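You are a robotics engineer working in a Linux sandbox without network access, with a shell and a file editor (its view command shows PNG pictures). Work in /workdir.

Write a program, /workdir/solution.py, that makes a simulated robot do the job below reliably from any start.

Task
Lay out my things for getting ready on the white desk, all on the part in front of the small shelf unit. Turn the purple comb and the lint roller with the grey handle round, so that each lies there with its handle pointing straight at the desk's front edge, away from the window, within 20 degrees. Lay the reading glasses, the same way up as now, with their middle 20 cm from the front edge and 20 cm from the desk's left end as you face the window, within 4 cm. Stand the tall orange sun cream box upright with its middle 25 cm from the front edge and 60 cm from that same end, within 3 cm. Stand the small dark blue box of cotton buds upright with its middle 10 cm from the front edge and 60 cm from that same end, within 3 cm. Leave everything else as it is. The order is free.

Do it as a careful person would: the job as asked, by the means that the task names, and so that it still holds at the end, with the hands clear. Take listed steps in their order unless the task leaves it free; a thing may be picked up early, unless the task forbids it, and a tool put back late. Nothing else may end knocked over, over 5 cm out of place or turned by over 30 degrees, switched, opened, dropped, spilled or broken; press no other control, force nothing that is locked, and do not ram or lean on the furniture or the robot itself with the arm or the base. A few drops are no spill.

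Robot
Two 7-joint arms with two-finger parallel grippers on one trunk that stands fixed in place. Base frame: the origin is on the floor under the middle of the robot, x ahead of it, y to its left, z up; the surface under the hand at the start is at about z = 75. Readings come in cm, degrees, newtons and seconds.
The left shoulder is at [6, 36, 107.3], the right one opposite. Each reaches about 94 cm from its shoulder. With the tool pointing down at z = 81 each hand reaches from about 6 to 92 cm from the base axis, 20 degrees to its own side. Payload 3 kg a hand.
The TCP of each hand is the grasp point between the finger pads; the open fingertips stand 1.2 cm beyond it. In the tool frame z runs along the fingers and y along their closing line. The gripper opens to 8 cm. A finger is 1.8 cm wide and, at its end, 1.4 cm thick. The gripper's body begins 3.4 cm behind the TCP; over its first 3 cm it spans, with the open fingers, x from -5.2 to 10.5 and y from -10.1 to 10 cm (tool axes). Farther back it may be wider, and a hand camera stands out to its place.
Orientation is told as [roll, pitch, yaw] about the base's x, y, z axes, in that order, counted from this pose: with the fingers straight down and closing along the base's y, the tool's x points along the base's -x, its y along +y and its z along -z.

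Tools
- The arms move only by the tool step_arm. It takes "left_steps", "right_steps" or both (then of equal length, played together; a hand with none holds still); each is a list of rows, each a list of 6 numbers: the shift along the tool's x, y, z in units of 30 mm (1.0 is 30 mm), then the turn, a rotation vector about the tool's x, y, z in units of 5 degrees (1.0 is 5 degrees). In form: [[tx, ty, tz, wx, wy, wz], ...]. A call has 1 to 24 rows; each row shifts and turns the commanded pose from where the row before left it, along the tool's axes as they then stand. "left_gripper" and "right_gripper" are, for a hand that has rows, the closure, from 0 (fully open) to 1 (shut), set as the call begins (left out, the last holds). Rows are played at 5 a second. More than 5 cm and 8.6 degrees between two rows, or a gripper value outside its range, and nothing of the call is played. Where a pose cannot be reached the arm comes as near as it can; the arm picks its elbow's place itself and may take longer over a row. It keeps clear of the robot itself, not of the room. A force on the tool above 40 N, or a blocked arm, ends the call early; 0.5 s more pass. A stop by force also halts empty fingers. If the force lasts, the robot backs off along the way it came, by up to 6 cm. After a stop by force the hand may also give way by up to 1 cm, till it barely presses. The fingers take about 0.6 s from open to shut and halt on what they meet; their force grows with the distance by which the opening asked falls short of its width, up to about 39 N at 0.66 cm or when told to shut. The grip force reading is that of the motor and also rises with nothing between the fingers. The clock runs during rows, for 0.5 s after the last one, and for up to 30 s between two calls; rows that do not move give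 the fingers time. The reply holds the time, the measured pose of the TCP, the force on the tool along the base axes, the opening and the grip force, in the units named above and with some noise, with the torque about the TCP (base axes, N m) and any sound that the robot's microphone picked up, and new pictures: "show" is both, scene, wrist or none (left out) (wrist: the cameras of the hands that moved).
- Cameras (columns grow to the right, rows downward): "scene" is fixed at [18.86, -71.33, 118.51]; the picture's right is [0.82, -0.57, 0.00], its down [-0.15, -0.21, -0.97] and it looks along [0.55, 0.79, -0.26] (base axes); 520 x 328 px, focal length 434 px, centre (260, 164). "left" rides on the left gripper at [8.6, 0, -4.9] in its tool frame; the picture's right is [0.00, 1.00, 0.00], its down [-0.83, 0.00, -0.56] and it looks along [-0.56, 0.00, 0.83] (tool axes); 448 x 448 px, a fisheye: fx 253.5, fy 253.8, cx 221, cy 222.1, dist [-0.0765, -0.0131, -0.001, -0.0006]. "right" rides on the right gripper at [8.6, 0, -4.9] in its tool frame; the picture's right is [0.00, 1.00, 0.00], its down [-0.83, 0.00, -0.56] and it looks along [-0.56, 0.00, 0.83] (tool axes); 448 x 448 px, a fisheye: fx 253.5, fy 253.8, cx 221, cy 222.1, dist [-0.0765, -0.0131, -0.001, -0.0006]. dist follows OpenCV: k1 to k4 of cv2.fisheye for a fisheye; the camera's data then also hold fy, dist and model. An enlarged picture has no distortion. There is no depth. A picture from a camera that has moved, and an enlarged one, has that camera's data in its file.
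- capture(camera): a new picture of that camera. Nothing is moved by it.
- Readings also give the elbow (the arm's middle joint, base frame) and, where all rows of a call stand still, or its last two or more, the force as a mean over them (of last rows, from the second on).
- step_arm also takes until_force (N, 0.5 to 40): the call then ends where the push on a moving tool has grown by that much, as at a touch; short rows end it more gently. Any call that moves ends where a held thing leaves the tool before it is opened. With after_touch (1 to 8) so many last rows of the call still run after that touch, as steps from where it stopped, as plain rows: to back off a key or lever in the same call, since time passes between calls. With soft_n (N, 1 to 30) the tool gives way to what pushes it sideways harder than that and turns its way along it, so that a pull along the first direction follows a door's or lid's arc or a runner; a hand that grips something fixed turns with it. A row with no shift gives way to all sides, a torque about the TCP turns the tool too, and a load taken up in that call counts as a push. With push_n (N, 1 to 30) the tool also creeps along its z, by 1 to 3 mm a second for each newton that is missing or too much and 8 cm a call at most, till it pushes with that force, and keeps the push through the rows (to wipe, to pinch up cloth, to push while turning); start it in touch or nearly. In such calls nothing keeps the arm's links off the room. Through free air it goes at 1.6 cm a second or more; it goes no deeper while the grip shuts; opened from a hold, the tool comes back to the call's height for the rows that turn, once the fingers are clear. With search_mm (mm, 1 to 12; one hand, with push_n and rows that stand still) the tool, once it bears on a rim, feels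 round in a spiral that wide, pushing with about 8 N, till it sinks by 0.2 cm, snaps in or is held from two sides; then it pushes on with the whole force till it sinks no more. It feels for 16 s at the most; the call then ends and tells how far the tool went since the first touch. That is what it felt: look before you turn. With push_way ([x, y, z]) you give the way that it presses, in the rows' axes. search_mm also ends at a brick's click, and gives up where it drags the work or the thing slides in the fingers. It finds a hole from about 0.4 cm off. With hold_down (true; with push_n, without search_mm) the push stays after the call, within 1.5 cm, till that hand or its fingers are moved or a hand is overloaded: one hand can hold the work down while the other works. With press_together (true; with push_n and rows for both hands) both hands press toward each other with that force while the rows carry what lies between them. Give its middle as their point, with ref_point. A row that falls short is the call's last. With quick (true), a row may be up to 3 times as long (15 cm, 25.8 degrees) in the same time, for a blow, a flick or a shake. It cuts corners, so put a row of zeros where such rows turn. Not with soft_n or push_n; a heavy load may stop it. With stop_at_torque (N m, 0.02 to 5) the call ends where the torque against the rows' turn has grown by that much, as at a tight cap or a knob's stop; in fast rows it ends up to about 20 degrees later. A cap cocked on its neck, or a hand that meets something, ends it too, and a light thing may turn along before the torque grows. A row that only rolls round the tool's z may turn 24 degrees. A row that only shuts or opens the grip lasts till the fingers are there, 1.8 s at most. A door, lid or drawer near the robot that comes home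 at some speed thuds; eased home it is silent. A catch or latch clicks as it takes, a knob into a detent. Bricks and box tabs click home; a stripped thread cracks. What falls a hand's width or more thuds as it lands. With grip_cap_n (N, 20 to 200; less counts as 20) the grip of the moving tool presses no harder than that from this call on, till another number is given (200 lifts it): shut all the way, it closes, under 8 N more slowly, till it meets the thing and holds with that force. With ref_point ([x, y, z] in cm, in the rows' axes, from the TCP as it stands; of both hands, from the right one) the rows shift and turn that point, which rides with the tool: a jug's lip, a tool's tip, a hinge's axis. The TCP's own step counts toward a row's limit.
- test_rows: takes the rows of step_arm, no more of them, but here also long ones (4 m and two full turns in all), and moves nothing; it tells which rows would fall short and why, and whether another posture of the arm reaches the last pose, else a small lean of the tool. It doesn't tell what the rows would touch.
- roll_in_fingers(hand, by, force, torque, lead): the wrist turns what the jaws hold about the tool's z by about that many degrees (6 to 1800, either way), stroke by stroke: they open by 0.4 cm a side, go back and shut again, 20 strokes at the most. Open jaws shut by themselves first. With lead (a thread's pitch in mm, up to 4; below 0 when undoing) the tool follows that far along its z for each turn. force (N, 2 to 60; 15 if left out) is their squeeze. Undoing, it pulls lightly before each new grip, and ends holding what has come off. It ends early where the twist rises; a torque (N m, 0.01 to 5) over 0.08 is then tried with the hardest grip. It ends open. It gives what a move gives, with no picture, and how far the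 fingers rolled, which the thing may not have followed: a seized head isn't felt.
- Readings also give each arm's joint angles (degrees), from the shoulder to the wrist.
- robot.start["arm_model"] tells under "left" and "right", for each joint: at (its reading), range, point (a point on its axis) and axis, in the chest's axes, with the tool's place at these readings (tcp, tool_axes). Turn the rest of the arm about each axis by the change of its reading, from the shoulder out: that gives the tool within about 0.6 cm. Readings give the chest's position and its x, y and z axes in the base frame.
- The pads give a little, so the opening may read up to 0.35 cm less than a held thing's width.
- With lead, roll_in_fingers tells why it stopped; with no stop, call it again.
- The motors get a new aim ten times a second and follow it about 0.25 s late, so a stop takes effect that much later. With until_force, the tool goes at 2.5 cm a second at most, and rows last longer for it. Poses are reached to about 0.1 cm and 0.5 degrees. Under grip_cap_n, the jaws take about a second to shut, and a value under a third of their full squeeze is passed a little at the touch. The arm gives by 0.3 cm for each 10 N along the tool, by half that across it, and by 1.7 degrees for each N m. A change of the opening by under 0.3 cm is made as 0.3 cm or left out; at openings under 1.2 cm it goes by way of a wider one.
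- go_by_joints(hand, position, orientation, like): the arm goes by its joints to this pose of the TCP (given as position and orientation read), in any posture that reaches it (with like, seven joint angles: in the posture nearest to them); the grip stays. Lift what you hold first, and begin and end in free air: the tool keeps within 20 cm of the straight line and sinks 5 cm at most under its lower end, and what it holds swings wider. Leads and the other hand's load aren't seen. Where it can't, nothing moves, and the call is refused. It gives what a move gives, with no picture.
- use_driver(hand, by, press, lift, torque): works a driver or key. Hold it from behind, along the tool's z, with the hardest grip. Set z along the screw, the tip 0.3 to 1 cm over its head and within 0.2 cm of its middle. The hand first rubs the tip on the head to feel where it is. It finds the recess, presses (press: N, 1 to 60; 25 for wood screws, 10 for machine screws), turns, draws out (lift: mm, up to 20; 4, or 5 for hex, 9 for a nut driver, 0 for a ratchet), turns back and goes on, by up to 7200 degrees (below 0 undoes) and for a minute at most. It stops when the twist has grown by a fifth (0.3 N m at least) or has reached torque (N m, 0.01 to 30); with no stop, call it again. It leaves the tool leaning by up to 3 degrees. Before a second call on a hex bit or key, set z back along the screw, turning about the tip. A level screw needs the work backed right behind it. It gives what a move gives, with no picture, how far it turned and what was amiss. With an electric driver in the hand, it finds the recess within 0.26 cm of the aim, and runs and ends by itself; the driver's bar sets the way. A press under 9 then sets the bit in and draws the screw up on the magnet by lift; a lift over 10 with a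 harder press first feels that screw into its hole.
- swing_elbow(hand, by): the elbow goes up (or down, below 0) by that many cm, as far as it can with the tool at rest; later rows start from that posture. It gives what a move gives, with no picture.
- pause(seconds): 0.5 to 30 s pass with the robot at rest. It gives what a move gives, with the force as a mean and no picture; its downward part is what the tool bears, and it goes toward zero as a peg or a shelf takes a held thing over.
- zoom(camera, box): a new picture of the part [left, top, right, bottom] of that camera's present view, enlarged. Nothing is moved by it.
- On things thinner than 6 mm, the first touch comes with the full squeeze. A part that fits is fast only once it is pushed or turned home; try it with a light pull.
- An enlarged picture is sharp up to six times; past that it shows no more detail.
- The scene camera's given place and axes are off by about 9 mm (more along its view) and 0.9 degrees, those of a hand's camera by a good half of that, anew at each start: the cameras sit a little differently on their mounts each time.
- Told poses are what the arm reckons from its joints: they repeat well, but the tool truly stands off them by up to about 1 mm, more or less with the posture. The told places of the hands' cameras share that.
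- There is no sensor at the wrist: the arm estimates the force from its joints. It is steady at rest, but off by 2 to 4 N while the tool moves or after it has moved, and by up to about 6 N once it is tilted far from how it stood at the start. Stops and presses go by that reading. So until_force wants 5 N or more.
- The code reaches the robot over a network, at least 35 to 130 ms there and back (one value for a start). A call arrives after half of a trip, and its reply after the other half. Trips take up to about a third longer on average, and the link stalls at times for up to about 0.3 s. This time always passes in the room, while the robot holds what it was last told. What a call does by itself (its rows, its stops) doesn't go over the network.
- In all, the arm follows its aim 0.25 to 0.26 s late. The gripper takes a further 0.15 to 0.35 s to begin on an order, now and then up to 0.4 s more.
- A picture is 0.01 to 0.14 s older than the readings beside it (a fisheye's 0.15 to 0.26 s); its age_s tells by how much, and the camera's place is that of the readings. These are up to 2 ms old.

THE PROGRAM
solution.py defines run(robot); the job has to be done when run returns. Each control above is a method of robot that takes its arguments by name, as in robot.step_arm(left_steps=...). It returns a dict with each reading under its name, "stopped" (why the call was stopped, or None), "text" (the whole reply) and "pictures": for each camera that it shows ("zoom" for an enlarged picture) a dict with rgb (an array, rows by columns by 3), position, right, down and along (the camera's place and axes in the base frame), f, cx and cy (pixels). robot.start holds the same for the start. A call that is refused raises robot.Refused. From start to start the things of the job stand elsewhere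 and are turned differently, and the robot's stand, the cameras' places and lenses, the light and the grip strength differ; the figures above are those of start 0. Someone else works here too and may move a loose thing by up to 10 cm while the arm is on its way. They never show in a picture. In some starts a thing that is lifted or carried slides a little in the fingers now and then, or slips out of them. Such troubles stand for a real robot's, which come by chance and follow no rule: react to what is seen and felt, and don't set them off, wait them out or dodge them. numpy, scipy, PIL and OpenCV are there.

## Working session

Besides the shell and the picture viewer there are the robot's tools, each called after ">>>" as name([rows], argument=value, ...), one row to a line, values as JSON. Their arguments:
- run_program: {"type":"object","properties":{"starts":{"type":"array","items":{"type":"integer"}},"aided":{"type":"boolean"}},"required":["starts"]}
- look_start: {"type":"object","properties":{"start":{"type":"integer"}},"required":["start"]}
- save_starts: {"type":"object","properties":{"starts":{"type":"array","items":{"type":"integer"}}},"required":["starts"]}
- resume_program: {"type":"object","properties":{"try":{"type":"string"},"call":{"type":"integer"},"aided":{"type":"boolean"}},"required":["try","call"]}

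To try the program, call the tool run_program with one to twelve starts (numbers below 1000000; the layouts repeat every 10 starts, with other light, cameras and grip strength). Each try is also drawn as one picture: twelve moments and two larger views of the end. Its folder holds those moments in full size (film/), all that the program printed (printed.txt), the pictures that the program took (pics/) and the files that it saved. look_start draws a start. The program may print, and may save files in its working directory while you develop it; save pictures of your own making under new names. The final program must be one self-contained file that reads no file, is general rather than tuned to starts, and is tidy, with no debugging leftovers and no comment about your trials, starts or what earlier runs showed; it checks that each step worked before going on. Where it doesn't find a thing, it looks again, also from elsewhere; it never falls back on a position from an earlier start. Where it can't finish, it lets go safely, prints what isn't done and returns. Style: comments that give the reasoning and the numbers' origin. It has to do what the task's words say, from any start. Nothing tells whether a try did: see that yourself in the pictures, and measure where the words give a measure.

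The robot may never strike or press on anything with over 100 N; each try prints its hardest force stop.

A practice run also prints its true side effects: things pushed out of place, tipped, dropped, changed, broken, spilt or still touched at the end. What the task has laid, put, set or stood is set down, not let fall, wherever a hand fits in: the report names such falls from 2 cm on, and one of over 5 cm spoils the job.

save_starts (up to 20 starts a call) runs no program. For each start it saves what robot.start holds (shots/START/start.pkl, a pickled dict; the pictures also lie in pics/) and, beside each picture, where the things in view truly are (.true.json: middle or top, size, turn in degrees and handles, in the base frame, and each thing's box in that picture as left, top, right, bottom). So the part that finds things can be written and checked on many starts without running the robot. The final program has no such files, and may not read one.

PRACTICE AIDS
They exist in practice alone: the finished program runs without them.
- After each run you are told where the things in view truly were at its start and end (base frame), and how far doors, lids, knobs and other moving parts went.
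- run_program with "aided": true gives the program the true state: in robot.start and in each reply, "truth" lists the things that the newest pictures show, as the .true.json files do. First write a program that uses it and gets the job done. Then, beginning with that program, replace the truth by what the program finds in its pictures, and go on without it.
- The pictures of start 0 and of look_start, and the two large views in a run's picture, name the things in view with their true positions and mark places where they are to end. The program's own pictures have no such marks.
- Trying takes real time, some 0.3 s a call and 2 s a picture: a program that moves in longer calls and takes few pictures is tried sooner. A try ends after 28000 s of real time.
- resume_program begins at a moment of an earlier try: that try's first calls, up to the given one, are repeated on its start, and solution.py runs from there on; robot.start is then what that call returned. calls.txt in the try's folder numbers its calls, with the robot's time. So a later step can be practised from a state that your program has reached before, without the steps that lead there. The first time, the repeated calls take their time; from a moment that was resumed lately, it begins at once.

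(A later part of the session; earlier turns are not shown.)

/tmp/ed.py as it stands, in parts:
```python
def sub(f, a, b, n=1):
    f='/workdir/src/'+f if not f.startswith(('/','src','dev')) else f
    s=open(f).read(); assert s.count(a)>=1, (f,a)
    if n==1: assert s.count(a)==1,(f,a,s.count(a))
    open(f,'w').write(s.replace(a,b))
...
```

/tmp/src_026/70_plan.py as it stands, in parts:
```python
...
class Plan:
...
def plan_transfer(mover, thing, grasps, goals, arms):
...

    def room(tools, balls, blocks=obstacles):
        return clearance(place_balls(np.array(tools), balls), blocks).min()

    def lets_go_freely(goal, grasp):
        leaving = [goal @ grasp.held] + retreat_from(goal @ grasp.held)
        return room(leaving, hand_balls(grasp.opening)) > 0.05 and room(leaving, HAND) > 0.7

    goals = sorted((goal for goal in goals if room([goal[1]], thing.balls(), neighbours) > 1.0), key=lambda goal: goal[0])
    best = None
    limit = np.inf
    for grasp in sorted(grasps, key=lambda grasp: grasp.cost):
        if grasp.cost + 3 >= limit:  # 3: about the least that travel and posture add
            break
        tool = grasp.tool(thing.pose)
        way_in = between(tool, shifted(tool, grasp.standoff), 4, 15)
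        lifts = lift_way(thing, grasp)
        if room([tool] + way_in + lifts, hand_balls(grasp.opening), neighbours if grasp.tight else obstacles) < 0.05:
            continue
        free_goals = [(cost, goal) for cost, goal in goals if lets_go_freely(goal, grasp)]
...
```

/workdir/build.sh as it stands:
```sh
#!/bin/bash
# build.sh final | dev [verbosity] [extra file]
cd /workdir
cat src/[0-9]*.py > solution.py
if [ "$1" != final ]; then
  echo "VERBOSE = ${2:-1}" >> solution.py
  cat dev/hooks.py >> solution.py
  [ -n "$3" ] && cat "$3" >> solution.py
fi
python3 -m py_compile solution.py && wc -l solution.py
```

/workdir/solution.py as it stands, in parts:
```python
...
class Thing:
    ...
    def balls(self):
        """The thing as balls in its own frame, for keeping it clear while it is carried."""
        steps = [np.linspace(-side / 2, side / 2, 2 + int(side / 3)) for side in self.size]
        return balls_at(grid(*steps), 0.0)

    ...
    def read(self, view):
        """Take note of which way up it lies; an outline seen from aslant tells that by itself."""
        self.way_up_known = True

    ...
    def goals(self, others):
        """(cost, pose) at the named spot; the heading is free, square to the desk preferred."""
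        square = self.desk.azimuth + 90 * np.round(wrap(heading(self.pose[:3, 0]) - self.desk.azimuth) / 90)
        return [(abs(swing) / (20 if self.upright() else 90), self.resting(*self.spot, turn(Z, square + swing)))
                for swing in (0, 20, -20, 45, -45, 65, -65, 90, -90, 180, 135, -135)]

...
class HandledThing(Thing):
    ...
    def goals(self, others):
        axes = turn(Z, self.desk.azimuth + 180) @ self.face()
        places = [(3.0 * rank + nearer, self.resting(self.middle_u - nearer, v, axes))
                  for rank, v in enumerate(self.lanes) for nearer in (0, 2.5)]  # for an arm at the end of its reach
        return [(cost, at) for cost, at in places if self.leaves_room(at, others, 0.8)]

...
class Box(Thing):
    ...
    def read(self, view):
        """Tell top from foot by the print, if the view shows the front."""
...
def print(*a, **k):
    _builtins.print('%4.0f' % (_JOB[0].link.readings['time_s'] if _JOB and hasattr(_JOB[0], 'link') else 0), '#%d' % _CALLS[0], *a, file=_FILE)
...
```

```bash
cd /workdir; cat src/80_job.py
```

```text
# ----------------------------------------------------------------------------
# The job.
# ----------------------------------------------------------------------------

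TOUCH = 6.0   # N; the force estimate is off by up to 4 N while the hand moves
ROUNDS = 4    # over all the things; what is blocked in one round may be free in the next
ATTEMPTS = 6  # on one thing in one round


class Job:
    def __init__(self, robot):
        self.link = Link(robot)
        self.mover = Mover([Arm(self.link, side) for side in ("left", "right")])
        self.eyes = Eyes(self.link, self.mover)
        self.things, self.troubles, self.stuck = [], {}, set()

    def others(self, thing):
        return [other for other in self.things if other is not thing]

    # Handling

    def approach(self, thing, plan):
        """Bring the open fingers round the thing, looking at it on the way."""
        arm, grasp = plan.arm, plan.grasp
        if abs(arm.opening - grasp.opening) > 0.3:
            arm.fingers(grasp.opening)
        self.mover.travel(arm, plan.ready)
        for part in thing.looks:
            expected = thing.pose
            if part < 1:
                arm.reach(shifted(grasp.tool(expected), part * grasp.standoff), until_force=10)
            if not self.eyes.spot(thing, arm) or farness(thing.pose, expected, 1.6, 12) > 1:
                arm.line(shifted(grasp.tool(expected), grasp.standoff))
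                raise Setback("it is not where it was")
        tool = grasp.tool(thing.pose)
        try:
            if grasp.tight:
                arm.reach(shifted(tool, thing.looks[-1] * grasp.standoff))
            else:  # the last stretch runs along the fingers
                arm.reach(shifted(tool, -4.5 * tool[:3, 2]), until_force=10)
            for shift in grasp.funnel:
                arm.reach(shifted(tool, thing.pose[:3, :3] @ shift), 0.5, until_force=8)
            if isinstance(thing, Comb) and not plan.drags:
                arm.reach(shifted(tool, 0.5 * Z), 1.0, until_force=10)
                self.skim(arm)
            else:
                arm.reach(tool, 0.5, until_force=8)
        except Setback:
            self.withdraw(thing, arm, shifted(tool, grasp.standoff))
            raise

    @staticmethod
    def skim(arm):
        """Feel for the desk and clear it by about 1 mm; fingers that shut while they press on it jam."""
        if not arm.line(shifted(arm.tool, -1.8 * Z), 0.1, until_force=TOUCH):
            raise Setback("the desk was not felt")
        touch = arm.tool[2, 3]
        for _ in range(4):  # the first step may only take the strain off the arm
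            if arm.tool[2, 3] < touch + 0.04:
                arm.line(shifted(arm.tool, 0.1 * Z))

    def withdraw(self, thing, arm, standoff):
        """Back off from a grasp that failed; the thing may have been pushed."""
        arm.line(shifted(arm.tool, standoff[:3, 3] - arm.tool[:3, 3]), 1.0)
        self.eyes.spot(thing, arm)

    def grip(self, thing, arm, grasp):
        arm.fingers(0, thing.force)
        if abs(arm.opening - grasp.width) > 0.6:
            arm.fingers(grasp.opening)
            return False
        arm.load = place_balls(inverse(grasp.held), thing.balls())
        arm.held, arm.held_width = grasp.held, arm.opening
        return True

    def carry(self, thing, plan):
        """Lift the thing clear and bring it to the hover over its goal."""
        arm = plan.arm
        first, *rest = lift_way(thing, plan.grasp)
        thing.pose = None
        arm.reach(first, 0.7, until_force=14)
        for target in rest:
            arm.reach(target)
        self.mover.go_along(arm, self.mover.shortened(arm, plan.carry, thing))
        if not arm.still_holds():
            raise Setback("it has slipped out")

    def hand_over(self, thing, plan):
        giver, taker, grasp = plan.arm, plan.then.arm, plan.then.grasp
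        if abs(taker.opening - grasp.opening) > 0.3:
            taker.fingers(grasp.opening)
        self.mover.travel(taker, plan.then.ready)
        at = giver.tool @ inverse(giver.held)
        try:
            taker.reach(grasp.tool(at), 0.5, until_force=8)
            if not self.grip(thing, taker, grasp):
                raise Setback("the second hand has missed it")
        except Setback:
            taker.line(shifted(taker.tool, grasp.standoff))
            raise
        giver.let_go(plan.grasp.opening)
        giver.reach(shifted(giver.tool, -9 * giver.tool[:3, 2]), 1.0)
        if not self.mover.park(giver):
            raise Setback("the first hand finds no way back")
        thing.pose = at

    def set_down(self, thing, plan):
        """Lower the thing until the desk is felt, let go, and see how it stands."""
        arm = plan.arm
        if isinstance(thing, Box):  # only a box has to be quite upright as it is let go
            arm.held = thing.in_hand(self.eyes.picture(arm), arm.held)
        lowered = plan.goal @ arm.held
        arm.reach(shifted(lowered, HOVER * Z), 1.0)
        # Slowly for the last 8 mm, since a stop takes a quarter of a second.
        touched = (arm.line(shifted(lowered, 0.8 * Z), 0.5, until_force=TOUCH)
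                   or arm.line(shifted(lowered, -1.5 * Z), 0.1, until_force=TOUCH))
        if not arm.still_holds():
            raise Setback("it has slipped out")
        if not touched:
            raise Setback("the desk was not felt")
        arm.let_go(plan.grasp.opening)
        thing.pose, thing.last, thing.fallen = plan.goal, plan.goal, False
        for target in retreat_from(arm.tool):
            arm.reach(target)
        self.eyes.spot(thing, arm)

    def drag(self, thing, plan):
        """Feel for the thing's top, and draw it along under a light push."""
        arm, start, shift = plan.arm, thing.pose, plan.goal[:3, 3] - thing.pose[:3, 3]
        if arm.line(shifted(arm.tool, -2.5 * Z), 0.1, until_force=TOUCH):
            arm.line(shifted(arm.tool, shift), 0.6, push_n=TOUCH, push_way=(-arm.tool[2, :3]).tolist())
            thing.pose = thing.last = plan.goal
        arm.line(shifted(arm.tool, Z), 0.5)
        self.withdraw(thing, arm, shifted(arm.tool, plan.grasp.standoff))
        if thing.pose is not None and apart(thing.pose, start)[0] < 2:
            thing.failed_drags += 1
            raise Setback("it has not followed the fingers")

    def transfer(self, thing, plan):
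        self.approach(thing, plan)
        if plan.drags:
            return self.drag(thing, plan)
        if not self.grip(thing, plan.arm, plan.grasp):
            self.withdraw(thing, plan.arm, shifted(plan.arm.tool, plan.grasp.standoff))
            raise Setback("the fingers have missed it")
        self.carry(thing, plan)
        if plan.then:
            self.hand_over(thing, plan)
            plan = plan.then
            self.carry(thing, plan)
        self.set_down(thing, plan)

    def put_aside(self, thing, arm):
        """Carry on with what a hand still holds after a setback, to any place where it can be set down."""
        self.mover.make_room_for(arm)
        thing.pose = arm.tool @ inverse(arm.held)
        grasp = Grasp(arm.held, arm.held_width, min(FULL_OPENING, arm.held_width + 2.6), Z, tight=True)
        places = thing.goals(self.others(thing)) + thing.stopovers() + [(3, thing.last)]
        plan = plan_transfer(self.mover, thing, [grasp], places, [arm])
        if plan:
            self.carry(thing, plan)
            self.set_down(thing, plan)

    def free_hand(self, thing, arm):
        """After a setback: put down what is still held, or note that it fell, and get the hand clear."""
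        self.link.call("pause", seconds=1.0)  # emptied fingers take that long to shut
        if arm.still_holds():
            with suppress(Setback):
                self.put_aside(thing, arm)
            if not len(arm.load):
                return
            self.link.call("pause", seconds=1.0)
        thing.pose, thing.last, thing.fallen = None, arm.tool @ inverse(arm.held), True
        if arm.still_holds():  # as a last resort straight down; it is only let go once it bears on something
            height = place_balls(arm.tool, arm.load)[:, 2].min() - DESK_Z
            if not arm.line(shifted(arm.tool, -(height + 3) * Z), 0.3, until_force=TOUCH):
                raise Setback(f"the {arm.side} hand finds nowhere to put the {thing.name} down")
            arm.let_go(min(FULL_OPENING, arm.held_width + 2.6))
        for target in retreat_from(arm.tool):  # shut fingers stay so until they are clear of what fell
            arm.line(target, until_force=12)
        arm.let_go(FULL_OPENING)

    # The order of work

    def work_on(self, thing):
        """Move a thing until it is seen to be laid out; gives up for this round if there is no way."""
        if thing.name in self.stuck:  # it may have been seen wrongly: look anew, for any way of lying
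            self.stuck.remove(thing.name)
            thing.pose, thing.fallen = None, True
        for attempt in range(ATTEMPTS + 1):
            plan = None
            try:
                lost = thing.pose is None
                if lost and thing.fallen:  # it may have knocked others
                    self.check_all()
                if lost:
                    self.eyes.locate(thing)
                if not thing.way_up_known or (lost and thing.leans(thing.pose)):
                    self.eyes.examine(thing)
                thing.done = not thing.fallen and thing.laid_out(self.others(thing))
                if thing.done:
                    return
                if attempt == ATTEMPTS:
                    break
                plan = plan_for(self.mover, thing)
                self.transfer(thing, plan)
            except Setback as setback:
                print(f"{thing.name}: {setback}")
                self.troubles[thing.name] = str(setback)
                for arm in self.mover.arms:
                    if len(arm.load):
                        self.free_hand(thing, arm)
                if plan:
                    thing.failed_grasps.append((plan.arm.side, plan.grasp.held))
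                elif isinstance(setback, NoWay):
                    break
        self.stuck.add(thing.name)

    def check_all(self):
        """Look over the desk: a thing may have rolled on, or been moved, since it was last seen."""
        if arm := self.eyes.look_over_desk():
            wide = self.eyes.picture(arm)
            for thing in self.things:
                if thing.pose is not None and thing.on_desk():
                    self.eyes.spot(thing, arm, wide)
            for thing in self.things:
                thing.done = thing.done and thing.pose is not None and thing.laid_out(self.others(thing))

    def run(self):
        overview = self.eyes.find_desk()
        desk = self.mover.desk
        # Comb and roller first, which clears the three spots.  The glasses are in the
        # hand's way to the orange box, and the blue box stands before that.
        self.things = self.mover.things = [Roller(desk), Comb(desk), Glasses(desk), WideBox(desk), TallBox(desk)]
        for thing in self.things[:2]:
            thing.seen_at(thing.find([overview]))
        for _ in range(ROUNDS):
            for thing in self.things:
                if not thing.done:
                    self.work_on(thing)
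            with suppress(Setback):  # each thing has had a look of its own as it was set down
                self.check_all()
            if all(thing.done for thing in self.things):
                return

    def finish(self):
        """Take the hands away and tell what is left."""
        for arm in 2 * self.mover.arms:  # twice, since one may bar the other's way
            with suppress(Setback):
                self.mover.park(arm)
        for thing in self.things:
            if not thing.done:
                print(f"Not done: {thing.name} ({self.troubles.get(thing.name, 'not seen at its place')})")
        if self.things and all(thing.done for thing in self.things):
            print("All five things are laid out.")


def run(robot):
    job = Job(robot)
    try:
        job.run()
    except Setback as setback:
        print(f"Not done: {setback}")
    job.finish()
```

```bash
cd /workdir; cat /tmp/ed.py; awk 'length>120{print FILENAME": "FNR": "length}' src/*.py
cat > /tmp/unused.py <<'E'
import ast,re,sys,collections
src=open('/workdir/solution.py').read()
t=ast.parse(src)
defs=[]
for n in ast.walk(t):
    if isinstance(n,(ast.FunctionDef,ast.ClassDef)): defs.append(n.name)
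for n in t.body:
    if isinstance(n,ast.Assign):
        for tg in n.targets:
            for m in ast.walk(tg):
                if isinstance(m,ast.Name): defs.append(m.id)
    if isinstance(n,(ast.Import,ast.ImportFrom)):
        for a in n.names: defs.append(a.asname or a.name)
    if isinstance(n,ast.ClassDef):
        for b in n.body:
            if isinstance(b,ast.Assign):
                for tg in b.targets:
                    for m in ast.walk(tg):
                        if isinstance(m,ast.Name): defs.append(m.id)
            if isinstance(b,ast.AnnAssign): defs.append(b.target.id)
loads=collections.Counter()
stores=set()
for n in ast.walk(t):
    if isinstance(n,ast.Name) and isinstance(n.ctx,ast.Load): loads[n.id]+=1
    if isinstance(n,ast.Attribute):
        if isinstance(n.ctx,ast.Load): loads[n.attr]+=1
        else: stores.add(n.attr)
print('unused',[d for d in set(defs)|stores if not loads[d]])
# locals and args
for f in ast.walk(t):
    if isinstance(f,ast.FunctionDef):
        l={n.id for n in ast.walk(f) if isinstance(n,ast.Name) and isinstance(n.ctx,ast.Load)}
        s={n.id for n in ast.walk(f) if isinstance(n,ast.Name) and isinstance(n.ctx,ast.Store)}|{a.arg for a in f.args.args}
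        u=[x for x in s-l if x not in('_','self')]
        if u: print(f.name,f.lineno,u)
E
./build.sh final; python3 /tmp/unused.py
```

```text
def sub(f, a, b, n=1):
    f='/workdir/src/'+f if not f.startswith(('/','src','dev')) else f
    s=open(f).read(); assert s.count(a)>=1, (f,a)
    if n==1: assert s.count(a)==1,(f,a,s.count(a))
    open(f,'w').write(s.replace(a,b))
def cut(f, a, b, new):
    f='/workdir/src/'+f if not f.startswith(('/','src','dev')) else f
    s=open(f).read(); i=s.index(a); j=s.index(b,i) if b else len(s)
    open(f,'w').write(s[:i]+new+s[j:])
src/70_plan.py: 79: 122
2124 solution.py
unused []
read 1102 ['view']
laid_out 1111 ['others']
goals 1119 ['others']
likely 1229 ['view', 'places']
```

```bash
cd /workdir; python3 - <<'E'
exec(open('/tmp/ed.py').read())
sub('70_plan.py','''    goals = sorted((goal for goal in goals if room([goal[1]], thing.balls(), neighbours) > 1.0), key=lambda goal: goal[0])
    best = None
    limit = np.inf
''','''    goals = [(cost, goal) for cost, goal in goals if room([goal], thing.balls(), neighbours) > 1.0]
    goals.sort(key=lambda goal: goal[0])
    best, limit = None, np.inf
''')
s=open('src/10_geometry.py').read()
doc='''"""Lay out comb, lint roller, reading glasses, sun cream and cotton buds on the desk.

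The desk's outline, fitted to the hand cameras' pictures, gives the frame that all
places are told in.  Each thing is found by fitting its shape to pictures, looked at
again from close by, taken with a grasp whose whole way has been checked for reach
and room, lowered until the desk is felt, and looked at once more.  Whatever is not
seen where it belongs, be it moved, slipped or fallen, is looked for and taken anew.
"""

'''
open('src/10_geometry.py','w').write(doc+s)
E
./build.sh final; awk 'length>120{print FILENAME": "FNR": "length}' solution.py; grep -n "print(" solution.py; grep -n -i -E "\b(trial|start [0-9]|run [0-9]|earlier run|tries|try [0-9])" solution.py
```

```text
2133 solution.py
2077:                print(f"{thing.name}: {setback}")
2122:                print(f"Not done: {thing.name} ({self.troubles.get(thing.name, 'not seen at its place')})")
2124:            print("All five things are laid out.")
2132:        print(f"Not done: {setback}")
31:    """A step did not work out; the caller looks again and tries anew."""
1618:    trial = copy.copy(thing)
1633:                trial.pose = meeting
1635:                first.then = plan_transfer(stage, trial, [taken], reached, [taker])
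1710:    stopovers, trial, stage = thing.stopovers(), copy.copy(thing), copy.copy(mover)
1713:        trial.pose = (plan.then or plan).goal
1714:        tips_it = trial.pose[2, :3] @ thing.pose[2, :3] < 0.5  # which is a gain in any case
1715:        if tips_it or plan_move(stage, trial, trial.goals(others)):
1718:        stopovers = [(cost, at) for cost, at in stopovers if apart(at, trial.pose)[1] > 1]
```

```bash
cd /workdir; sed -i 's/\btrial\b/moved/g' src/70_plan.py; grep -n "moved" src/70_plan.py; ./build.sh final; awk 'length>120{print FILENAME": "FNR": "length}' solution.py; cp -r src /tmp/src_027
```

```text
142:    moved = copy.copy(thing)
157:                moved.pose = meeting
159:                first.then = plan_transfer(stage, moved, [taken], reached, [taker])
234:    stopovers, moved, stage = thing.stopovers(), copy.copy(thing), copy.copy(mover)
237:        moved.pose = (plan.then or plan).goal
238:        tips_it = moved.pose[2, :3] @ thing.pose[2, :3] < 0.5  # which is a gain in any case
239:        if tips_it or plan_move(stage, moved, moved.goals(others)):
242:        stopovers = [(cost, at) for cost, at in stopovers if apart(at, moved.pose)[1] > 1]
2133 solution.py
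```

>>> run_program(starts=[91,92,93,94,95,96,97,98,99,100], aided=false)

```text
start 91: the program ran to its end; ended at 233 s after 168 calls; force stops 0; side effects: none; picture: runs/027_start91/film.png
truly, at the start (base frame, cm): purple comb middle [45.8, 54.5, 75.2], turned -96.0 degrees; window desk top top [52.0, 52.0, 75.0], turned -45.0 degrees; lint roller middle [55.1, 46.7, 77.6], turned -135.0 degrees; reading glasses middle [56.5, 71.1, 103.9], turned -15.0 degrees; orange sun cream box middle [69.9, 66.2, 97.5], turned -45.0 degrees; blue cotton bud box middle [68.4, 63.3, 94.3], turned -45.0 degrees
truly, at the end (base frame, cm): purple comb middle [45.9, 57.3, 75.2], turned -135.0 degrees; window desk top top [52.0, 52.0, 75.0], turned -45.0 degrees; lint roller middle [75.9, 30.3, 77.6], turned 43.0 degrees; reading glasses middle [40.7, 67.9, 76.4], turned 45.0 degrees; orange sun cream box middle [72.2, 42.7, 82.1], turned -45.0 degrees; blue cotton bud box middle [61.7, 32.0, 78.9], turned -50.0 degrees; white compact middle [59.9, 70.8, 102.1], turned -38.0 degrees
truly, parts that move: brown hair clip jaw turns from 0 (shut) to 55 (open) degrees: -0 at the start, -0 to -0 on the way, -0 at the end; upper pink drawer slides from 0 (shut) to 90 (open) mm: 0 at the start, 0 to 0 on the way, 0 at the end; black hair clip jaw turns from 0 (shut) to 55 (open) degrees: -0 at the start, -0 to -0 on the way, -0 at the end; black hair clip jaw turns from 0 (shut) to 55 (open) degrees: -0 at the start, -0 to -0 on the way, -0 at the end; brown binder clip jaw turns from 0 (shut) to 35 (open) degrees: -0 at the start, -0 to -0 on the way, -0 at the end; bottom right organiser drawer slides from 0 (shut) to 85 (open) mm: 0 at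 the start, 0 to 0 on the way, 0 at the end; middle right organiser drawer slides from 0 (shut) to 85 (open) mm: 0 at the start, 0 to 0 on the way, 0 at the end; top right organiser drawer slides from 0 (shut) to 85 (open) mm: 0 at the start, 0 to 0 on the way, 0 at the end
lint roller: the fingers have missed it
All five things are laid out.

start 92: the program ran to its end; ended at 250 s after 164 calls; force stops 0; side effects: none; picture: runs/027_start92/film.png
truly, at the start (base frame, cm): purple comb middle [70.4, 6.5, 75.2], turned -22.0 degrees; window desk top top [68.5, 0.0, 75.0], turned -90.0 degrees; lint roller middle [67.7, -3.4, 77.6], turned -163.0 degrees; reading glasses middle [85.2, 10.3, 103.9], turned -60.0 degrees; orange sun cream box middle [91.3, -2.7, 97.5], turned -90.0 degrees; blue cotton bud box middle [88.2, -3.6, 94.3], turned -90.0 degrees; white compact middle [87.4, 7.7, 102.1], turned -83.0 degrees; green game counter middle [86.2, 27.2, 95.0], turned -128.0 degrees; purple game counter middle [86.7, 25.3, 94.3], turned -77.0 degrees; pink game counter middle [88.2, 24.0, 94.9], turned -82.0 degrees; spotted pouch middle [95.6, 11.7, 103.8]; clear plastic cup middle [88.3, 25.9, 95.0], turned -90.0 degrees; orange pencil middle [90.2, 34.7, 99.5], turned -90.0 degrees; upper pink drawer middle [89.0, 9.0, 96.8], slid to 0.0 (shut 0.0, open 9.0); blue ballpoint pen middle [89.8, 31.6, 97.4], turned -90.0 degrees; pink game counter middle [89.8, 24.7, 95.2], turned -88.0 degrees
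truly, at the end (base frame, cm): purple comb middle [67.6, 7.5, 75.2], turned -180.0 degrees; window desk top top [68.5, 0.0, 75.0], turned -90.0 degrees; lint roller middle [69.4, -32.9, 77.6], turned 0.0 degrees; reading glasses middle [71.8, 18.5, 76.4], turned -43.0 degrees; orange sun cream box middle [76.7, -21.3, 82.1], turned -90.0 degrees; blue cotton bud box middle [61.5, -21.4, 78.9], turned -96.0 degrees
truly, parts that move: upper pink drawer slides from 0 (shut) to 90 (open) mm: 0 at the start, 0 to 0 on the way, 0 at the end; brown hair clip jaw turns from 0 (shut) to 55 (open) degrees: -0 at the start, -0 to -0 on the way, -0 at the end; black hair clip jaw turns from 0 (shut) to 55 (open) degrees: -0 at the start, -0 to -0 on the way, -0 at the end; black hair clip jaw turns from 0 (shut) to 55 (open) degrees: -0 at the start, -0 to -0 on the way, -0 at the end; lower pink drawer slides from 0 (shut) to 90 (open) mm: 0 at the start, 0 to 0 on the way, 0 at the end; top left organiser drawer slides from 0 (shut) to 85 (open) mm: 0 at the start, 0 to 0 on the way, 0 at the end; middle left organiser drawer slides from 0 (shut) to 85 (open) mm: 0 at the start, 0 to 0 on the way, 0 at the end; bottom left organiser drawer slides from 0 (shut) to 85 (open) mm: 0 at the start, 0 to 0 on the way, 0 at the end
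All five things are laid out.

start 93: the program ran to its end; ended at 235 s after 162 calls; force stops 0; side effects: none; picture: runs/027_start93/film.png
truly, at the start (base frame, cm): purple comb middle [57.9, 9.0, 75.2], turned -85.0 degrees; window desk top top [63.5, 0.0, 75.0], turned -90.0 degrees; lint roller middle [57.3, -9.7, 77.6], turned 28.0 degrees; reading glasses middle [80.2, 10.3, 103.9], turned -60.0 degrees; orange sun cream box middle [86.2, -2.7, 97.5], turned -90.0 degrees; blue cotton bud box middle [83.1, -3.6, 94.3], turned -90.0 degrees; white compact middle [82.5, 7.7, 102.1], turned -83.0 degrees; orange pencil middle [85.2, 34.7, 99.5], turned -90.0 degrees; purple game counter middle [81.7, 25.3, 94.3], turned -77.0 degrees; blue ballpoint pen middle [84.8, 31.6, 97.4], turned -90.0 degrees; pink game counter middle [83.2, 24.0, 94.9], turned -82.0 degrees; clear plastic cup middle [83.3, 25.8, 95.0], turned -90.0 degrees; black ballpoint pen middle [86.4, 30.3, 97.9], turned -90.0 degrees; spotted pouch middle [90.6, 11.7, 103.8]; pink game counter middle [84.8, 24.7, 95.2], turned -88.0 degrees; black ballpoint pen middle [84.7, 33.0, 96.8], turned -90.0 degrees
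truly, at the end (base frame, cm): purple comb middle [63.0, 8.1, 75.2], turned -180.0 degrees; window desk top top [63.5, 0.0, 75.0], turned -90.0 degrees; lint roller middle [64.3, -32.3, 77.6], turned 0.0 degrees; reading glasses middle [67.3, 19.1, 76.4], turned -22.0 degrees; orange sun cream box middle [71.8, -20.8, 82.1], turned -90.0 degrees; blue cotton bud box middle [56.8, -21.0, 78.9], turned -95.0 degrees
truly, parts that move: brown hair clip jaw turns from 0 (shut) to 55 (open) degrees: -0 at the start, -0 to -0 on the way, -0 at the end; upper pink drawer slides from 0 (shut) to 90 (open) mm: 0 at the start, 0 to 0 on the way, 0 at the end; black hair clip jaw turns from 0 (shut) to 55 (open) degrees: -0 at the start, -0 to -0 on the way, -0 at the end; black hair clip jaw turns from 0 (shut) to 55 (open) degrees: -0 at the start, -0 to -0 on the way, -0 at the end; middle right organiser drawer slides from 0 (shut) to 85 (open) mm: 0 at the start, 0 to 0 on the way, 0 at the end; top right organiser drawer slides from 0 (shut) to 85 (open) mm: 0 at the start, 0 to 0 on the way, 0 at the end; bottom right organiser drawer slides from 0 (shut) to 85 (open) mm: 0 at the start, 0 to 0 on the way, 0 at the end; black hair clip jaw turns from 0 (shut) to 55 (open) degrees: -0 at the start, -0 to -0 on the way, -0 at the end
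All five things are laid out.

start 94: the program ran to its end; ended at 244 s after 169 calls; force stops 0; side effects: none; picture: runs/027_start94/film.png
truly, at the start (base frame, cm): purple comb middle [65.0, 13.0, 75.2], turned 0.0 degrees; window desk top top [68.5, 5.0, 75.0], turned -90.0 degrees; lint roller middle [60.6, 2.4, 77.6], turned -145.0 degrees; reading glasses middle [85.2, 15.3, 103.9], turned -60.0 degrees; orange sun cream box middle [91.3, 2.3, 97.5], turned -90.0 degrees; blue cotton bud box middle [88.2, 1.4, 94.3], turned -90.0 degrees; nail polish cap middle [88.7, -5.3, 96.6], turned -90.0 degrees; black hair clip jaw middle [86.2, -4.9, 91.7], turned to -0.0 degrees (shut 0.0, open 55.0); dark nail polish middle [88.7, -5.3, 93.2], turned -90.0 degrees; purple notebook middle [93.1, -23.5, 94.1], turned -88.0 degrees; cream notebook middle [92.7, -23.1, 93.1], turned -91.0 degrees; white deodorant cap middle [95.9, -8.7, 101.4], turned -90.0 degrees; black notebook middle [92.3, -22.7, 91.9], turned -89.0 degrees; grey notebook middle [91.9, -22.3, 90.6], turned -90.0 degrees; black hair clip jaw middle [86.0, 0.1, 91.7], turned to -0.0 degrees (shut 0.0, open 55.0); clear hair pin case middle [91.4, -4.2, 95.3], turned -90.0 degrees
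truly, at the end (base frame, cm): purple comb middle [67.2, 12.8, 75.2], turned -179.0 degrees; window desk top top [68.5, 5.0, 75.0], turned -90.0 degrees; lint roller middle [69.2, -27.7, 77.6], turned 0.0 degrees; reading glasses middle [71.2, 24.1, 76.4], turned -44.0 degrees; orange sun cream box middle [76.5, -16.1, 82.1], turned -89.0 degrees; blue cotton bud box middle [61.5, -16.4, 78.9], turned -95.0 degrees
truly, parts that move: black hair clip jaw turns from 0 (shut) to 55 (open) degrees: -0 at the start, -0 to -0 on the way, -0 at the end; black hair clip jaw turns from 0 (shut) to 55 (open) degrees: -0 at the start, -0 to -0 on the way, -0 at the end; brown hair clip jaw turns from 0 (shut) to 55 (open) degrees: -0 at the start, -0 to -0 on the way, -0 at the end; upper pink drawer slides from 0 (shut) to 90 (open) mm: 0 at the start, 0 to 0 on the way, 0 at the end; lower pink drawer slides from 0 (shut) to 90 (open) mm: 0 at the start, 0 to 0 on the way, 0 at the end; brown binder clip jaw turns from 0 (shut) to 35 (open) degrees: -0 at the start, -0 to -0 on the way, -0 at the end; middle right organiser drawer slides from 0 (shut) to 85 (open) mm: 0 at the start, 0 to 0 on the way, 0 at the end; black hair clip jaw turns from 0 (shut) to 55 (open) degrees: -0 at the start, -0 to -0 on the way, -0 at the end
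All five things are laid out.

start 95: the program ran to its end; ended at 464 s after 280 calls; force stops 0; side effects: none; picture: runs/027_start95/film.png
truly, at the start (base frame, cm): purple comb middle [66.0, 2.1, 75.2], turned 25.0 degrees; window desk top top [68.5, -5.0, 75.0], turned -90.0 degrees; lint roller middle [69.7, -15.7, 77.6], turned 122.0 degrees; reading glasses middle [85.2, 5.3, 103.9], turned -60.0 degrees; orange sun cream box middle [91.3, -7.7, 97.5], turned -90.0 degrees; blue cotton bud box middle [88.2, -8.6, 94.3], turned -90.0 degrees; white compact middle [87.4, 2.7, 102.1], turned -83.0 degrees; purple game counter middle [86.7, 20.3, 94.3], turned -77.0 degrees; clear plastic cup middle [88.3, 20.9, 95.0], turned -90.0 degrees; upper pink drawer middle [89.0, 4.0, 96.8], slid to 0.0 (shut 0.0, open 9.0); orange pencil middle [90.2, 29.7, 99.5], turned -90.0 degrees; spotted pouch middle [95.6, 6.7, 103.8]; blue ballpoint pen middle [89.8, 26.6, 97.4], turned -90.0 degrees; black ballpoint pen middle [91.4, 25.3, 97.9], turned -90.0 degrees; black ballpoint pen middle [89.7, 28.0, 96.8], turned -90.0 degrees; pink mini chest middle [90.5, 4.0, 95.9], turned -90.0 degrees
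truly, at the end (base frame, cm): purple comb middle [67.8, 2.3, 75.2], turned -180.0 degrees; window desk top top [68.5, -5.0, 75.0], turned -90.0 degrees; lint roller middle [69.8, -38.1, 77.6], turned 1.0 degrees; reading glasses middle [71.4, 13.4, 76.4], turned 25.0 degrees; orange sun cream box middle [76.5, -26.6, 82.1], turned -89.0 degrees; blue cotton bud box middle [61.7, -26.8, 78.9], turned -92.0 degrees
truly, parts that move: upper pink drawer slides from 0 (shut) to 90 (open) mm: 0 at the start, 0 to 0 on the way, 0 at the end; brown hair clip jaw turns from 0 (shut) to 55 (open) degrees: -0 at the start, -0 to -0 on the way, -0 at the end; black hair clip jaw turns from 0 (shut) to 55 (open) degrees: -0 at the start, -0 to -0 on the way, -0 at the end; black hair clip jaw turns from 0 (shut) to 55 (open) degrees: -0 at the start, -0 to -0 on the way, -0 at the end; brown binder clip jaw turns from 0 (shut) to 35 (open) degrees: -0 at the start, -0 to -0 on the way, -0 at the end; black binder clip jaw turns from 0 (shut) to 35 (open) degrees: -0 at the start, -0 to -0 on the way, -0 at the end; black hair clip jaw turns from 0 (shut) to 55 (open) degrees: -0 at the start, -0 to -0 on the way, -0 at the end; lower pink drawer slides from 0 (shut) to 90 (open) mm: 0 at the start, 0 to 0 on the way, 0 at the end
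lint roller: the right hand fell short by 0.9 cm (stopped in row 4 (right hand): the held thing left the tool; the commanded pose is now the measured one)
purple comb: the right arm was stopped: stopped (right hand): the held thing left the tool; the commanded pose is now the measured one
reading glasses: the left hand fell short by 0.1 cm (stopped in row 6 (left hand): the held thing left the tool; the commanded pose is now the measured one)
All five things are laid out.

start 96: the program ran to its end; ended at 248 s after 175 calls; force stops 0; side effects: none; picture: runs/027_start96/film.png
truly, at the start (base frame, cm): purple comb middle [62.0, 4.8, 75.2], turned 32.0 degrees; window desk top top [68.5, -5.0, 75.0], turned -90.0 degrees; lint roller middle [62.8, -9.8, 77.6], turned -147.0 degrees; reading glasses middle [85.2, 5.3, 103.9], turned -60.0 degrees; orange sun cream box middle [91.3, -7.7, 97.5], turned -90.0 degrees; blue cotton bud box middle [88.2, -8.6, 94.3], turned -90.0 degrees; green game counter middle [86.2, 22.2, 95.0], turned -128.0 degrees; purple game counter middle [86.7, 20.3, 94.3], turned -77.0 degrees
truly, at the end (base frame, cm): purple comb middle [67.7, 3.3, 75.2], turned -179.0 degrees; window desk top top [68.5, -5.0, 75.0], turned -90.0 degrees; lint roller middle [69.7, -37.0, 77.6], turned 1.0 degrees; reading glasses middle [71.8, 14.2, 76.4], turned -43.0 degrees; orange sun cream box middle [76.8, -25.4, 82.1], turned -89.0 degrees; blue cotton bud box middle [61.6, -25.8, 78.9], turned -95.0 degrees
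truly, parts that move: upper pink drawer slides from 0 (shut) to 90 (open) mm: 0 at the start, 0 to 0 on the way, 0 at the end; black hair clip jaw turns from 0 (shut) to 55 (open) degrees: -0 at the start, -0 to -0 on the way, -0 at the end; lower pink drawer slides from 0 (shut) to 90 (open) mm: 0 at the start, 0 to 0 on the way, 0 at the end; brown hair clip jaw turns from 0 (shut) to 55 (open) degrees: -0 at the start, -0 to -0 on the way, -0 at the end; black hair clip jaw turns from 0 (shut) to 55 (open) degrees: -0 at the start, -0 to -0 on the way, -0 at the end; black hair clip jaw turns from 0 (shut) to 55 (open) degrees: -0 at the start, -0 to -0 on the way, -0 at the end; top left organiser drawer slides from 0 (shut) to 85 (open) mm: 0 at the start, 0 to 0 on the way, 0 at the end; brown binder clip jaw turns from 0 (shut) to 35 (open) degrees: -0 at the start, -0 to -0 on the way, -0 at the end
lint roller: the right hand fell short by 1.3 cm (stopped in row 9 (right hand): the force on the tool changed by as much as was asked; the commanded pose now lies on the row's line, as far along as the tool got)
All five things are laid out.

start 97: the program ran to its end; ended at 236 s after 162 calls; force stops 0; side effects: none; picture: runs/027_start97/film.png
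truly, at the start (base frame, cm): purple comb middle [60.0, 8.0, 75.2], turned 0.0 degrees; window desk top top [63.5, 0.0, 75.0], turned -90.0 degrees; lint roller middle [63.3, -3.7, 77.6], turned -48.0 degrees; reading glasses middle [80.2, 10.3, 103.9], turned -60.0 degrees; orange sun cream box middle [86.3, -2.7, 97.5], turned -90.0 degrees; blue cotton bud box middle [83.2, -3.6, 94.3], turned -90.0 degrees; white compact middle [82.4, 7.7, 102.1], turned -83.0 degrees; green game counter middle [81.2, 27.2, 95.0], turned -128.0 degrees; purple game counter middle [81.7, 25.3, 94.3], turned -77.0 degrees; pink game counter middle [83.2, 24.0, 94.9], turned -82.0 degrees; clear plastic cup middle [83.3, 25.9, 95.0], turned -90.0 degrees; yellow game counter middle [81.7, 26.0, 93.0], turned -88.0 degrees; lip balm middle [81.6, 9.0, 96.7], turned -82.0 degrees; blue ballpoint pen middle [84.8, 31.6, 97.4], turned -90.0 degrees; yellow game counter middle [83.4, 27.7, 94.6], turned -82.0 degrees; orange pencil middle [85.2, 34.7, 99.5], turned -90.0 degrees
truly, at the end (base frame, cm): purple comb middle [63.5, 7.6, 75.2], turned 180.0 degrees; window desk top top [63.5, 0.0, 75.0], turned -90.0 degrees; lint roller middle [64.9, -32.8, 77.6], turned 0.0 degrees; reading glasses middle [67.1, 18.7, 76.4], turned -23.0 degrees; orange sun cream box middle [72.2, -21.0, 82.1], turned -90.0 degrees; blue cotton bud box middle [57.3, -21.6, 78.9], turned -96.0 degrees
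truly, parts that move: black hair clip jaw turns from 0 (shut) to 55 (open) degrees: -0 at the start, -0 to -0 on the way, -0 at the end; brown hair clip jaw turns from 0 (shut) to 55 (open) degrees: -0 at the start, -0 to -0 on the way, -0 at the end; upper pink drawer slides from 0 (shut) to 90 (open) mm: 0 at the start, 0 to 0 on the way, 0 at the end; black hair clip jaw turns from 0 (shut) to 55 (open) degrees: -0 at the start, -0 to -0 on the way, -0 at the end; black hair clip jaw turns from 0 (shut) to 55 (open) degrees: -0 at the start, -0 to -0 on the way, -0 at the end; lower pink drawer slides from 0 (shut) to 90 (open) mm: 0 at the start, 0 to 0 on the way, 0 at the end; top left organiser drawer slides from 0 (shut) to 85 (open) mm: 0 at the start, 0 to 0 on the way, 0 at the end; middle left organiser drawer slides from 0 (shut) to 85 (open) mm: 0 at the start, 0 to 0 on the way, 0 at the end
All five things are laid out.

start 98: the program ran to its end; ended at 387 s after 252 calls; force stops 0; side effects: none; picture: runs/027_start98/film.png
truly, at the start (base frame, cm): purple comb middle [55.5, 10.1, 75.2], turned 154.0 degrees; window desk top top [63.5, 0.0, 75.0], turned -90.0 degrees; lint roller middle [62.0, -6.0, 77.6], turned 180.0 degrees; reading glasses middle [80.2, 10.3, 103.9], turned -60.0 degrees; orange sun cream box middle [86.2, -2.7, 97.5], turned -90.0 degrees; blue cotton bud box middle [83.1, -3.6, 94.3], turned -90.0 degrees; white compact middle [82.5, 7.7, 102.1], turned -83.0 degrees; green game counter middle [81.2, 27.2, 95.0], turned -128.0 degrees; upper pink drawer middle [84.1, 9.0, 96.8], slid to 0.0 (shut 0.0, open 9.0); purple game counter middle [81.7, 25.3, 94.3], turned -77.0 degrees; spotted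 pouch middle [90.6, 11.7, 103.8]; pink game counter middle [83.2, 24.0, 94.9], turned -82.0 degrees; clear plastic cup middle [83.3, 25.8, 95.0], turned -90.0 degrees; pink mini chest middle [85.6, 9.0, 95.9], turned -90.0 degrees; pink game counter middle [83.0, 24.2, 93.2], turned -82.0 degrees; blue ballpoint pen middle [84.8, 31.6, 97.4], turned -90.0 degrees
truly, at the end (base frame, cm): purple comb middle [62.9, 7.9, 75.2], turned -179.0 degrees; window desk top top [63.5, 0.0, 75.0], turned -90.0 degrees; lint roller middle [64.5, -32.4, 77.6], turned 0.0 degrees; reading glasses middle [66.3, 19.0, 76.4], turned 25.0 degrees; orange sun cream box middle [71.6, -20.9, 82.1], turned -90.0 degrees; blue cotton bud box middle [56.8, -21.1, 78.9], turned -92.0 degrees
truly, parts that move: upper pink drawer slides from 0 (shut) to 90 (open) mm: 0 at the start, 0 to 0 on the way, 0 at the end; brown hair clip jaw turns from 0 (shut) to 55 (open) degrees: -0 at the start, -0 to -0 on the way, -0 at the end; black hair clip jaw turns from 0 (shut) to 55 (open) degrees: -0 at the start, -0 to -0 on the way, -0 at the end; black hair clip jaw turns from 0 (shut) to 55 (open) degrees: -0 at the start, -0 to -0 on the way, -0 at the end; middle right organiser drawer slides from 0 (shut) to 85 (open) mm: 0 at the start, 0 to 0 on the way, 0 at the end; top right organiser drawer slides from 0 (shut) to 85 (open) mm: 0 at the start, 0 to 0 on the way, 0 at the end; black hair clip jaw turns from 0 (shut) to 55 (open) degrees: -0 at the start, -0 to -0 on the way, -0 at the end; bottom right organiser drawer slides from 0 (shut) to 85 (open) mm: 0 at the start, 0 to 0 on the way, 0 at the end
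lint roller: the right arm was stopped: stopped (right hand): the held thing left the tool; the commanded pose is now the measured one
reading glasses: the left hand fell short by 0.2 cm (stopped in row 6 (left hand): the held thing left the tool; the commanded pose is now the measured one)
All five things are laid out.

start 99: the program ran to its end; ended at 244 s after 166 calls; force stops 0; side effects: none; picture: runs/027_start99/film.png
truly, at the start (base frame, cm): purple comb middle [62.2, 2.0, 75.2], turned 58.0 degrees; window desk top top [63.5, -5.0, 75.0], turned -90.0 degrees; lint roller middle [63.7, -12.4, 77.6], turned -176.0 degrees; reading glasses middle [80.2, 5.3, 103.9], turned -60.0 degrees; orange sun cream box middle [86.3, -7.7, 97.5], turned -90.0 degrees; blue cotton bud box middle [83.2, -8.6, 94.3], turned -90.0 degrees; nail polish cap middle [83.7, -15.3, 96.6], turned -90.0 degrees; purple notebook middle [88.1, -33.5, 94.1], turned -88.0 degrees; cream notebook middle [87.7, -33.1, 93.1], turned -91.0 degrees; black hair clip jaw middle [81.2, -14.9, 91.7], turned to -0.0 degrees (shut 0.0, open 55.0); black notebook middle [87.3, -32.7, 91.9], turned -89.0 degrees; grey notebook middle [86.9, -32.3, 90.6], turned -90.0 degrees; dark nail polish middle [83.7, -15.3, 93.2], turned -90.0 degrees; white deodorant cap middle [90.9, -18.6, 101.4], turned -90.0 degrees; clear hair pin case middle [86.4, -14.2, 95.3], turned -90.0 degrees; black hair clip jaw middle [81.0, -9.8, 91.7], turned to -0.0 degrees (shut 0.0, open 55.0)
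truly, at the end (base frame, cm): purple comb middle [63.1, 3.0, 75.2], turned -180.0 degrees; window desk top top [63.5, -5.0, 75.0], turned -90.0 degrees; lint roller middle [64.6, -37.3, 77.6], turned 1.0 degrees; reading glasses middle [66.6, 14.3, 76.4], turned -23.0 degrees; orange sun cream box middle [71.9, -25.8, 82.1], turned -90.0 degrees; blue cotton bud box middle [57.3, -26.0, 78.9], turned -89.0 degrees
truly, parts that move: black hair clip jaw turns from 0 (shut) to 55 (open) degrees: -0 at the start, -0 to -0 on the way, -0 at the end; black hair clip jaw turns from 0 (shut) to 55 (open) degrees: -0 at the start, -0 to -0 on the way, -0 at the end; brown hair clip jaw turns from 0 (shut) to 55 (open) degrees: -0 at the start, -0 to -0 on the way, -0 at the end; upper pink drawer slides from 0 (shut) to 90 (open) mm: 0 at the start, 0 to 0 on the way, 0 at the end; brown binder clip jaw turns from 0 (shut) to 35 (open) degrees: -0 at the start, -0 to -0 on the way, -0 at the end; middle right organiser drawer slides from 0 (shut) to 85 (open) mm: 0 at the start, 0 to 0 on the way, 0 at the end; black hair clip jaw turns from 0 (shut) to 55 (open) degrees: -0 at the start, -0 to -0 on the way, -0 at the end; top right organiser drawer slides from 0 (shut) to 85 (open) mm: 0 at the start, 0 to 0 on the way, 0 at the end
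All five things are laid out.

start 100: the program ran to its end; ended at 247 s after 172 calls; force stops 0; side effects: none; picture: runs/027_start100/film.png
truly, at the start (base frame, cm): purple comb middle [63.9, 12.5, 75.2], turned -36.0 degrees; window desk top top [68.5, 5.0, 75.0], turned -90.0 degrees; lint roller middle [62.8, -6.5, 77.6], turned 116.0 degrees; reading glasses middle [85.2, 15.3, 103.9], turned -60.0 degrees; orange sun cream box middle [91.3, 2.3, 97.5], turned -90.0 degrees; blue cotton bud box middle [88.2, 1.4, 94.3], turned -90.0 degrees
truly, at the end (base frame, cm): purple comb middle [68.0, 12.8, 75.2], turned -180.0 degrees; window desk top top [68.5, 5.0, 75.0], turned -90.0 degrees; lint roller middle [69.8, -27.6, 77.6], turned 0.0 degrees; reading glasses middle [71.9, 24.0, 76.4], turned -43.0 degrees; orange sun cream box middle [76.9, -16.1, 82.1], turned -89.0 degrees; blue cotton bud box middle [62.1, -16.3, 78.9], turned -94.0 degrees
truly, parts that move: brown hair clip jaw turns from 0 (shut) to 55 (open) degrees: -0 at the start, -0 to -0 on the way, -0 at the end; upper pink drawer slides from 0 (shut) to 90 (open) mm: 0 at the start, 0 to 0 on the way, 0 at the end; black hair clip jaw turns from 0 (shut) to 55 (open) degrees: -0 at the start, -0 to -0 on the way, -0 at the end; black hair clip jaw turns from 0 (shut) to 55 (open) degrees: -0 at the start, -0 to -0 on the way, -0 at the end; black hair clip jaw turns from 0 (shut) to 55 (open) degrees: -0 at the start, -0 to -0 on the way, -0 at the end; brown binder clip jaw turns from 0 (shut) to 35 (open) degrees: -0 at the start, -0 to -0 on the way, -0 at the end; top right organiser drawer slides from 0 (shut) to 85 (open) mm: 0 at the start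, 0 to 0 on the way, 0 at the end; bottom right organiser drawer slides from 0 (shut) to 85 (open) mm: 0 at the start, 0 to 0 on the way, 0 at the end
lint roller: it is not where it was
All five things are laid out.
```

```bash
cd /workdir; ls runs/027_start95; ls runs/027_start95/film; head -c 600 runs/027_start95/printed.txt; grep -l "truly" -r runs/027_start95 | head
```

```text
calls.txt
film
film.png
pics
printed.txt
solution.py
00_0s.png
01_24s.png
02_50s.png
03_74s.png
04_99s.png
05_126s.png
06_149s.png
07_186s.png
08_250s.png
09_314s.png
10_391s.png
11_464s.png
lint roller: the right hand fell short by 0.9 cm (stopped in row 4 (right hand): the held thing left the tool; the commanded pose is now the measured one)
purple comb: the right arm was stopped: stopped (right hand): the held thing left the tool; the commanded pose is now the measured one
reading glasses: the left hand fell short by 0.1 cm (stopped in row 6 (left hand): the held thing left the tool; the commanded pose is now the measured one)
All five things are laid out.
runs/027_start95/solution.py
```

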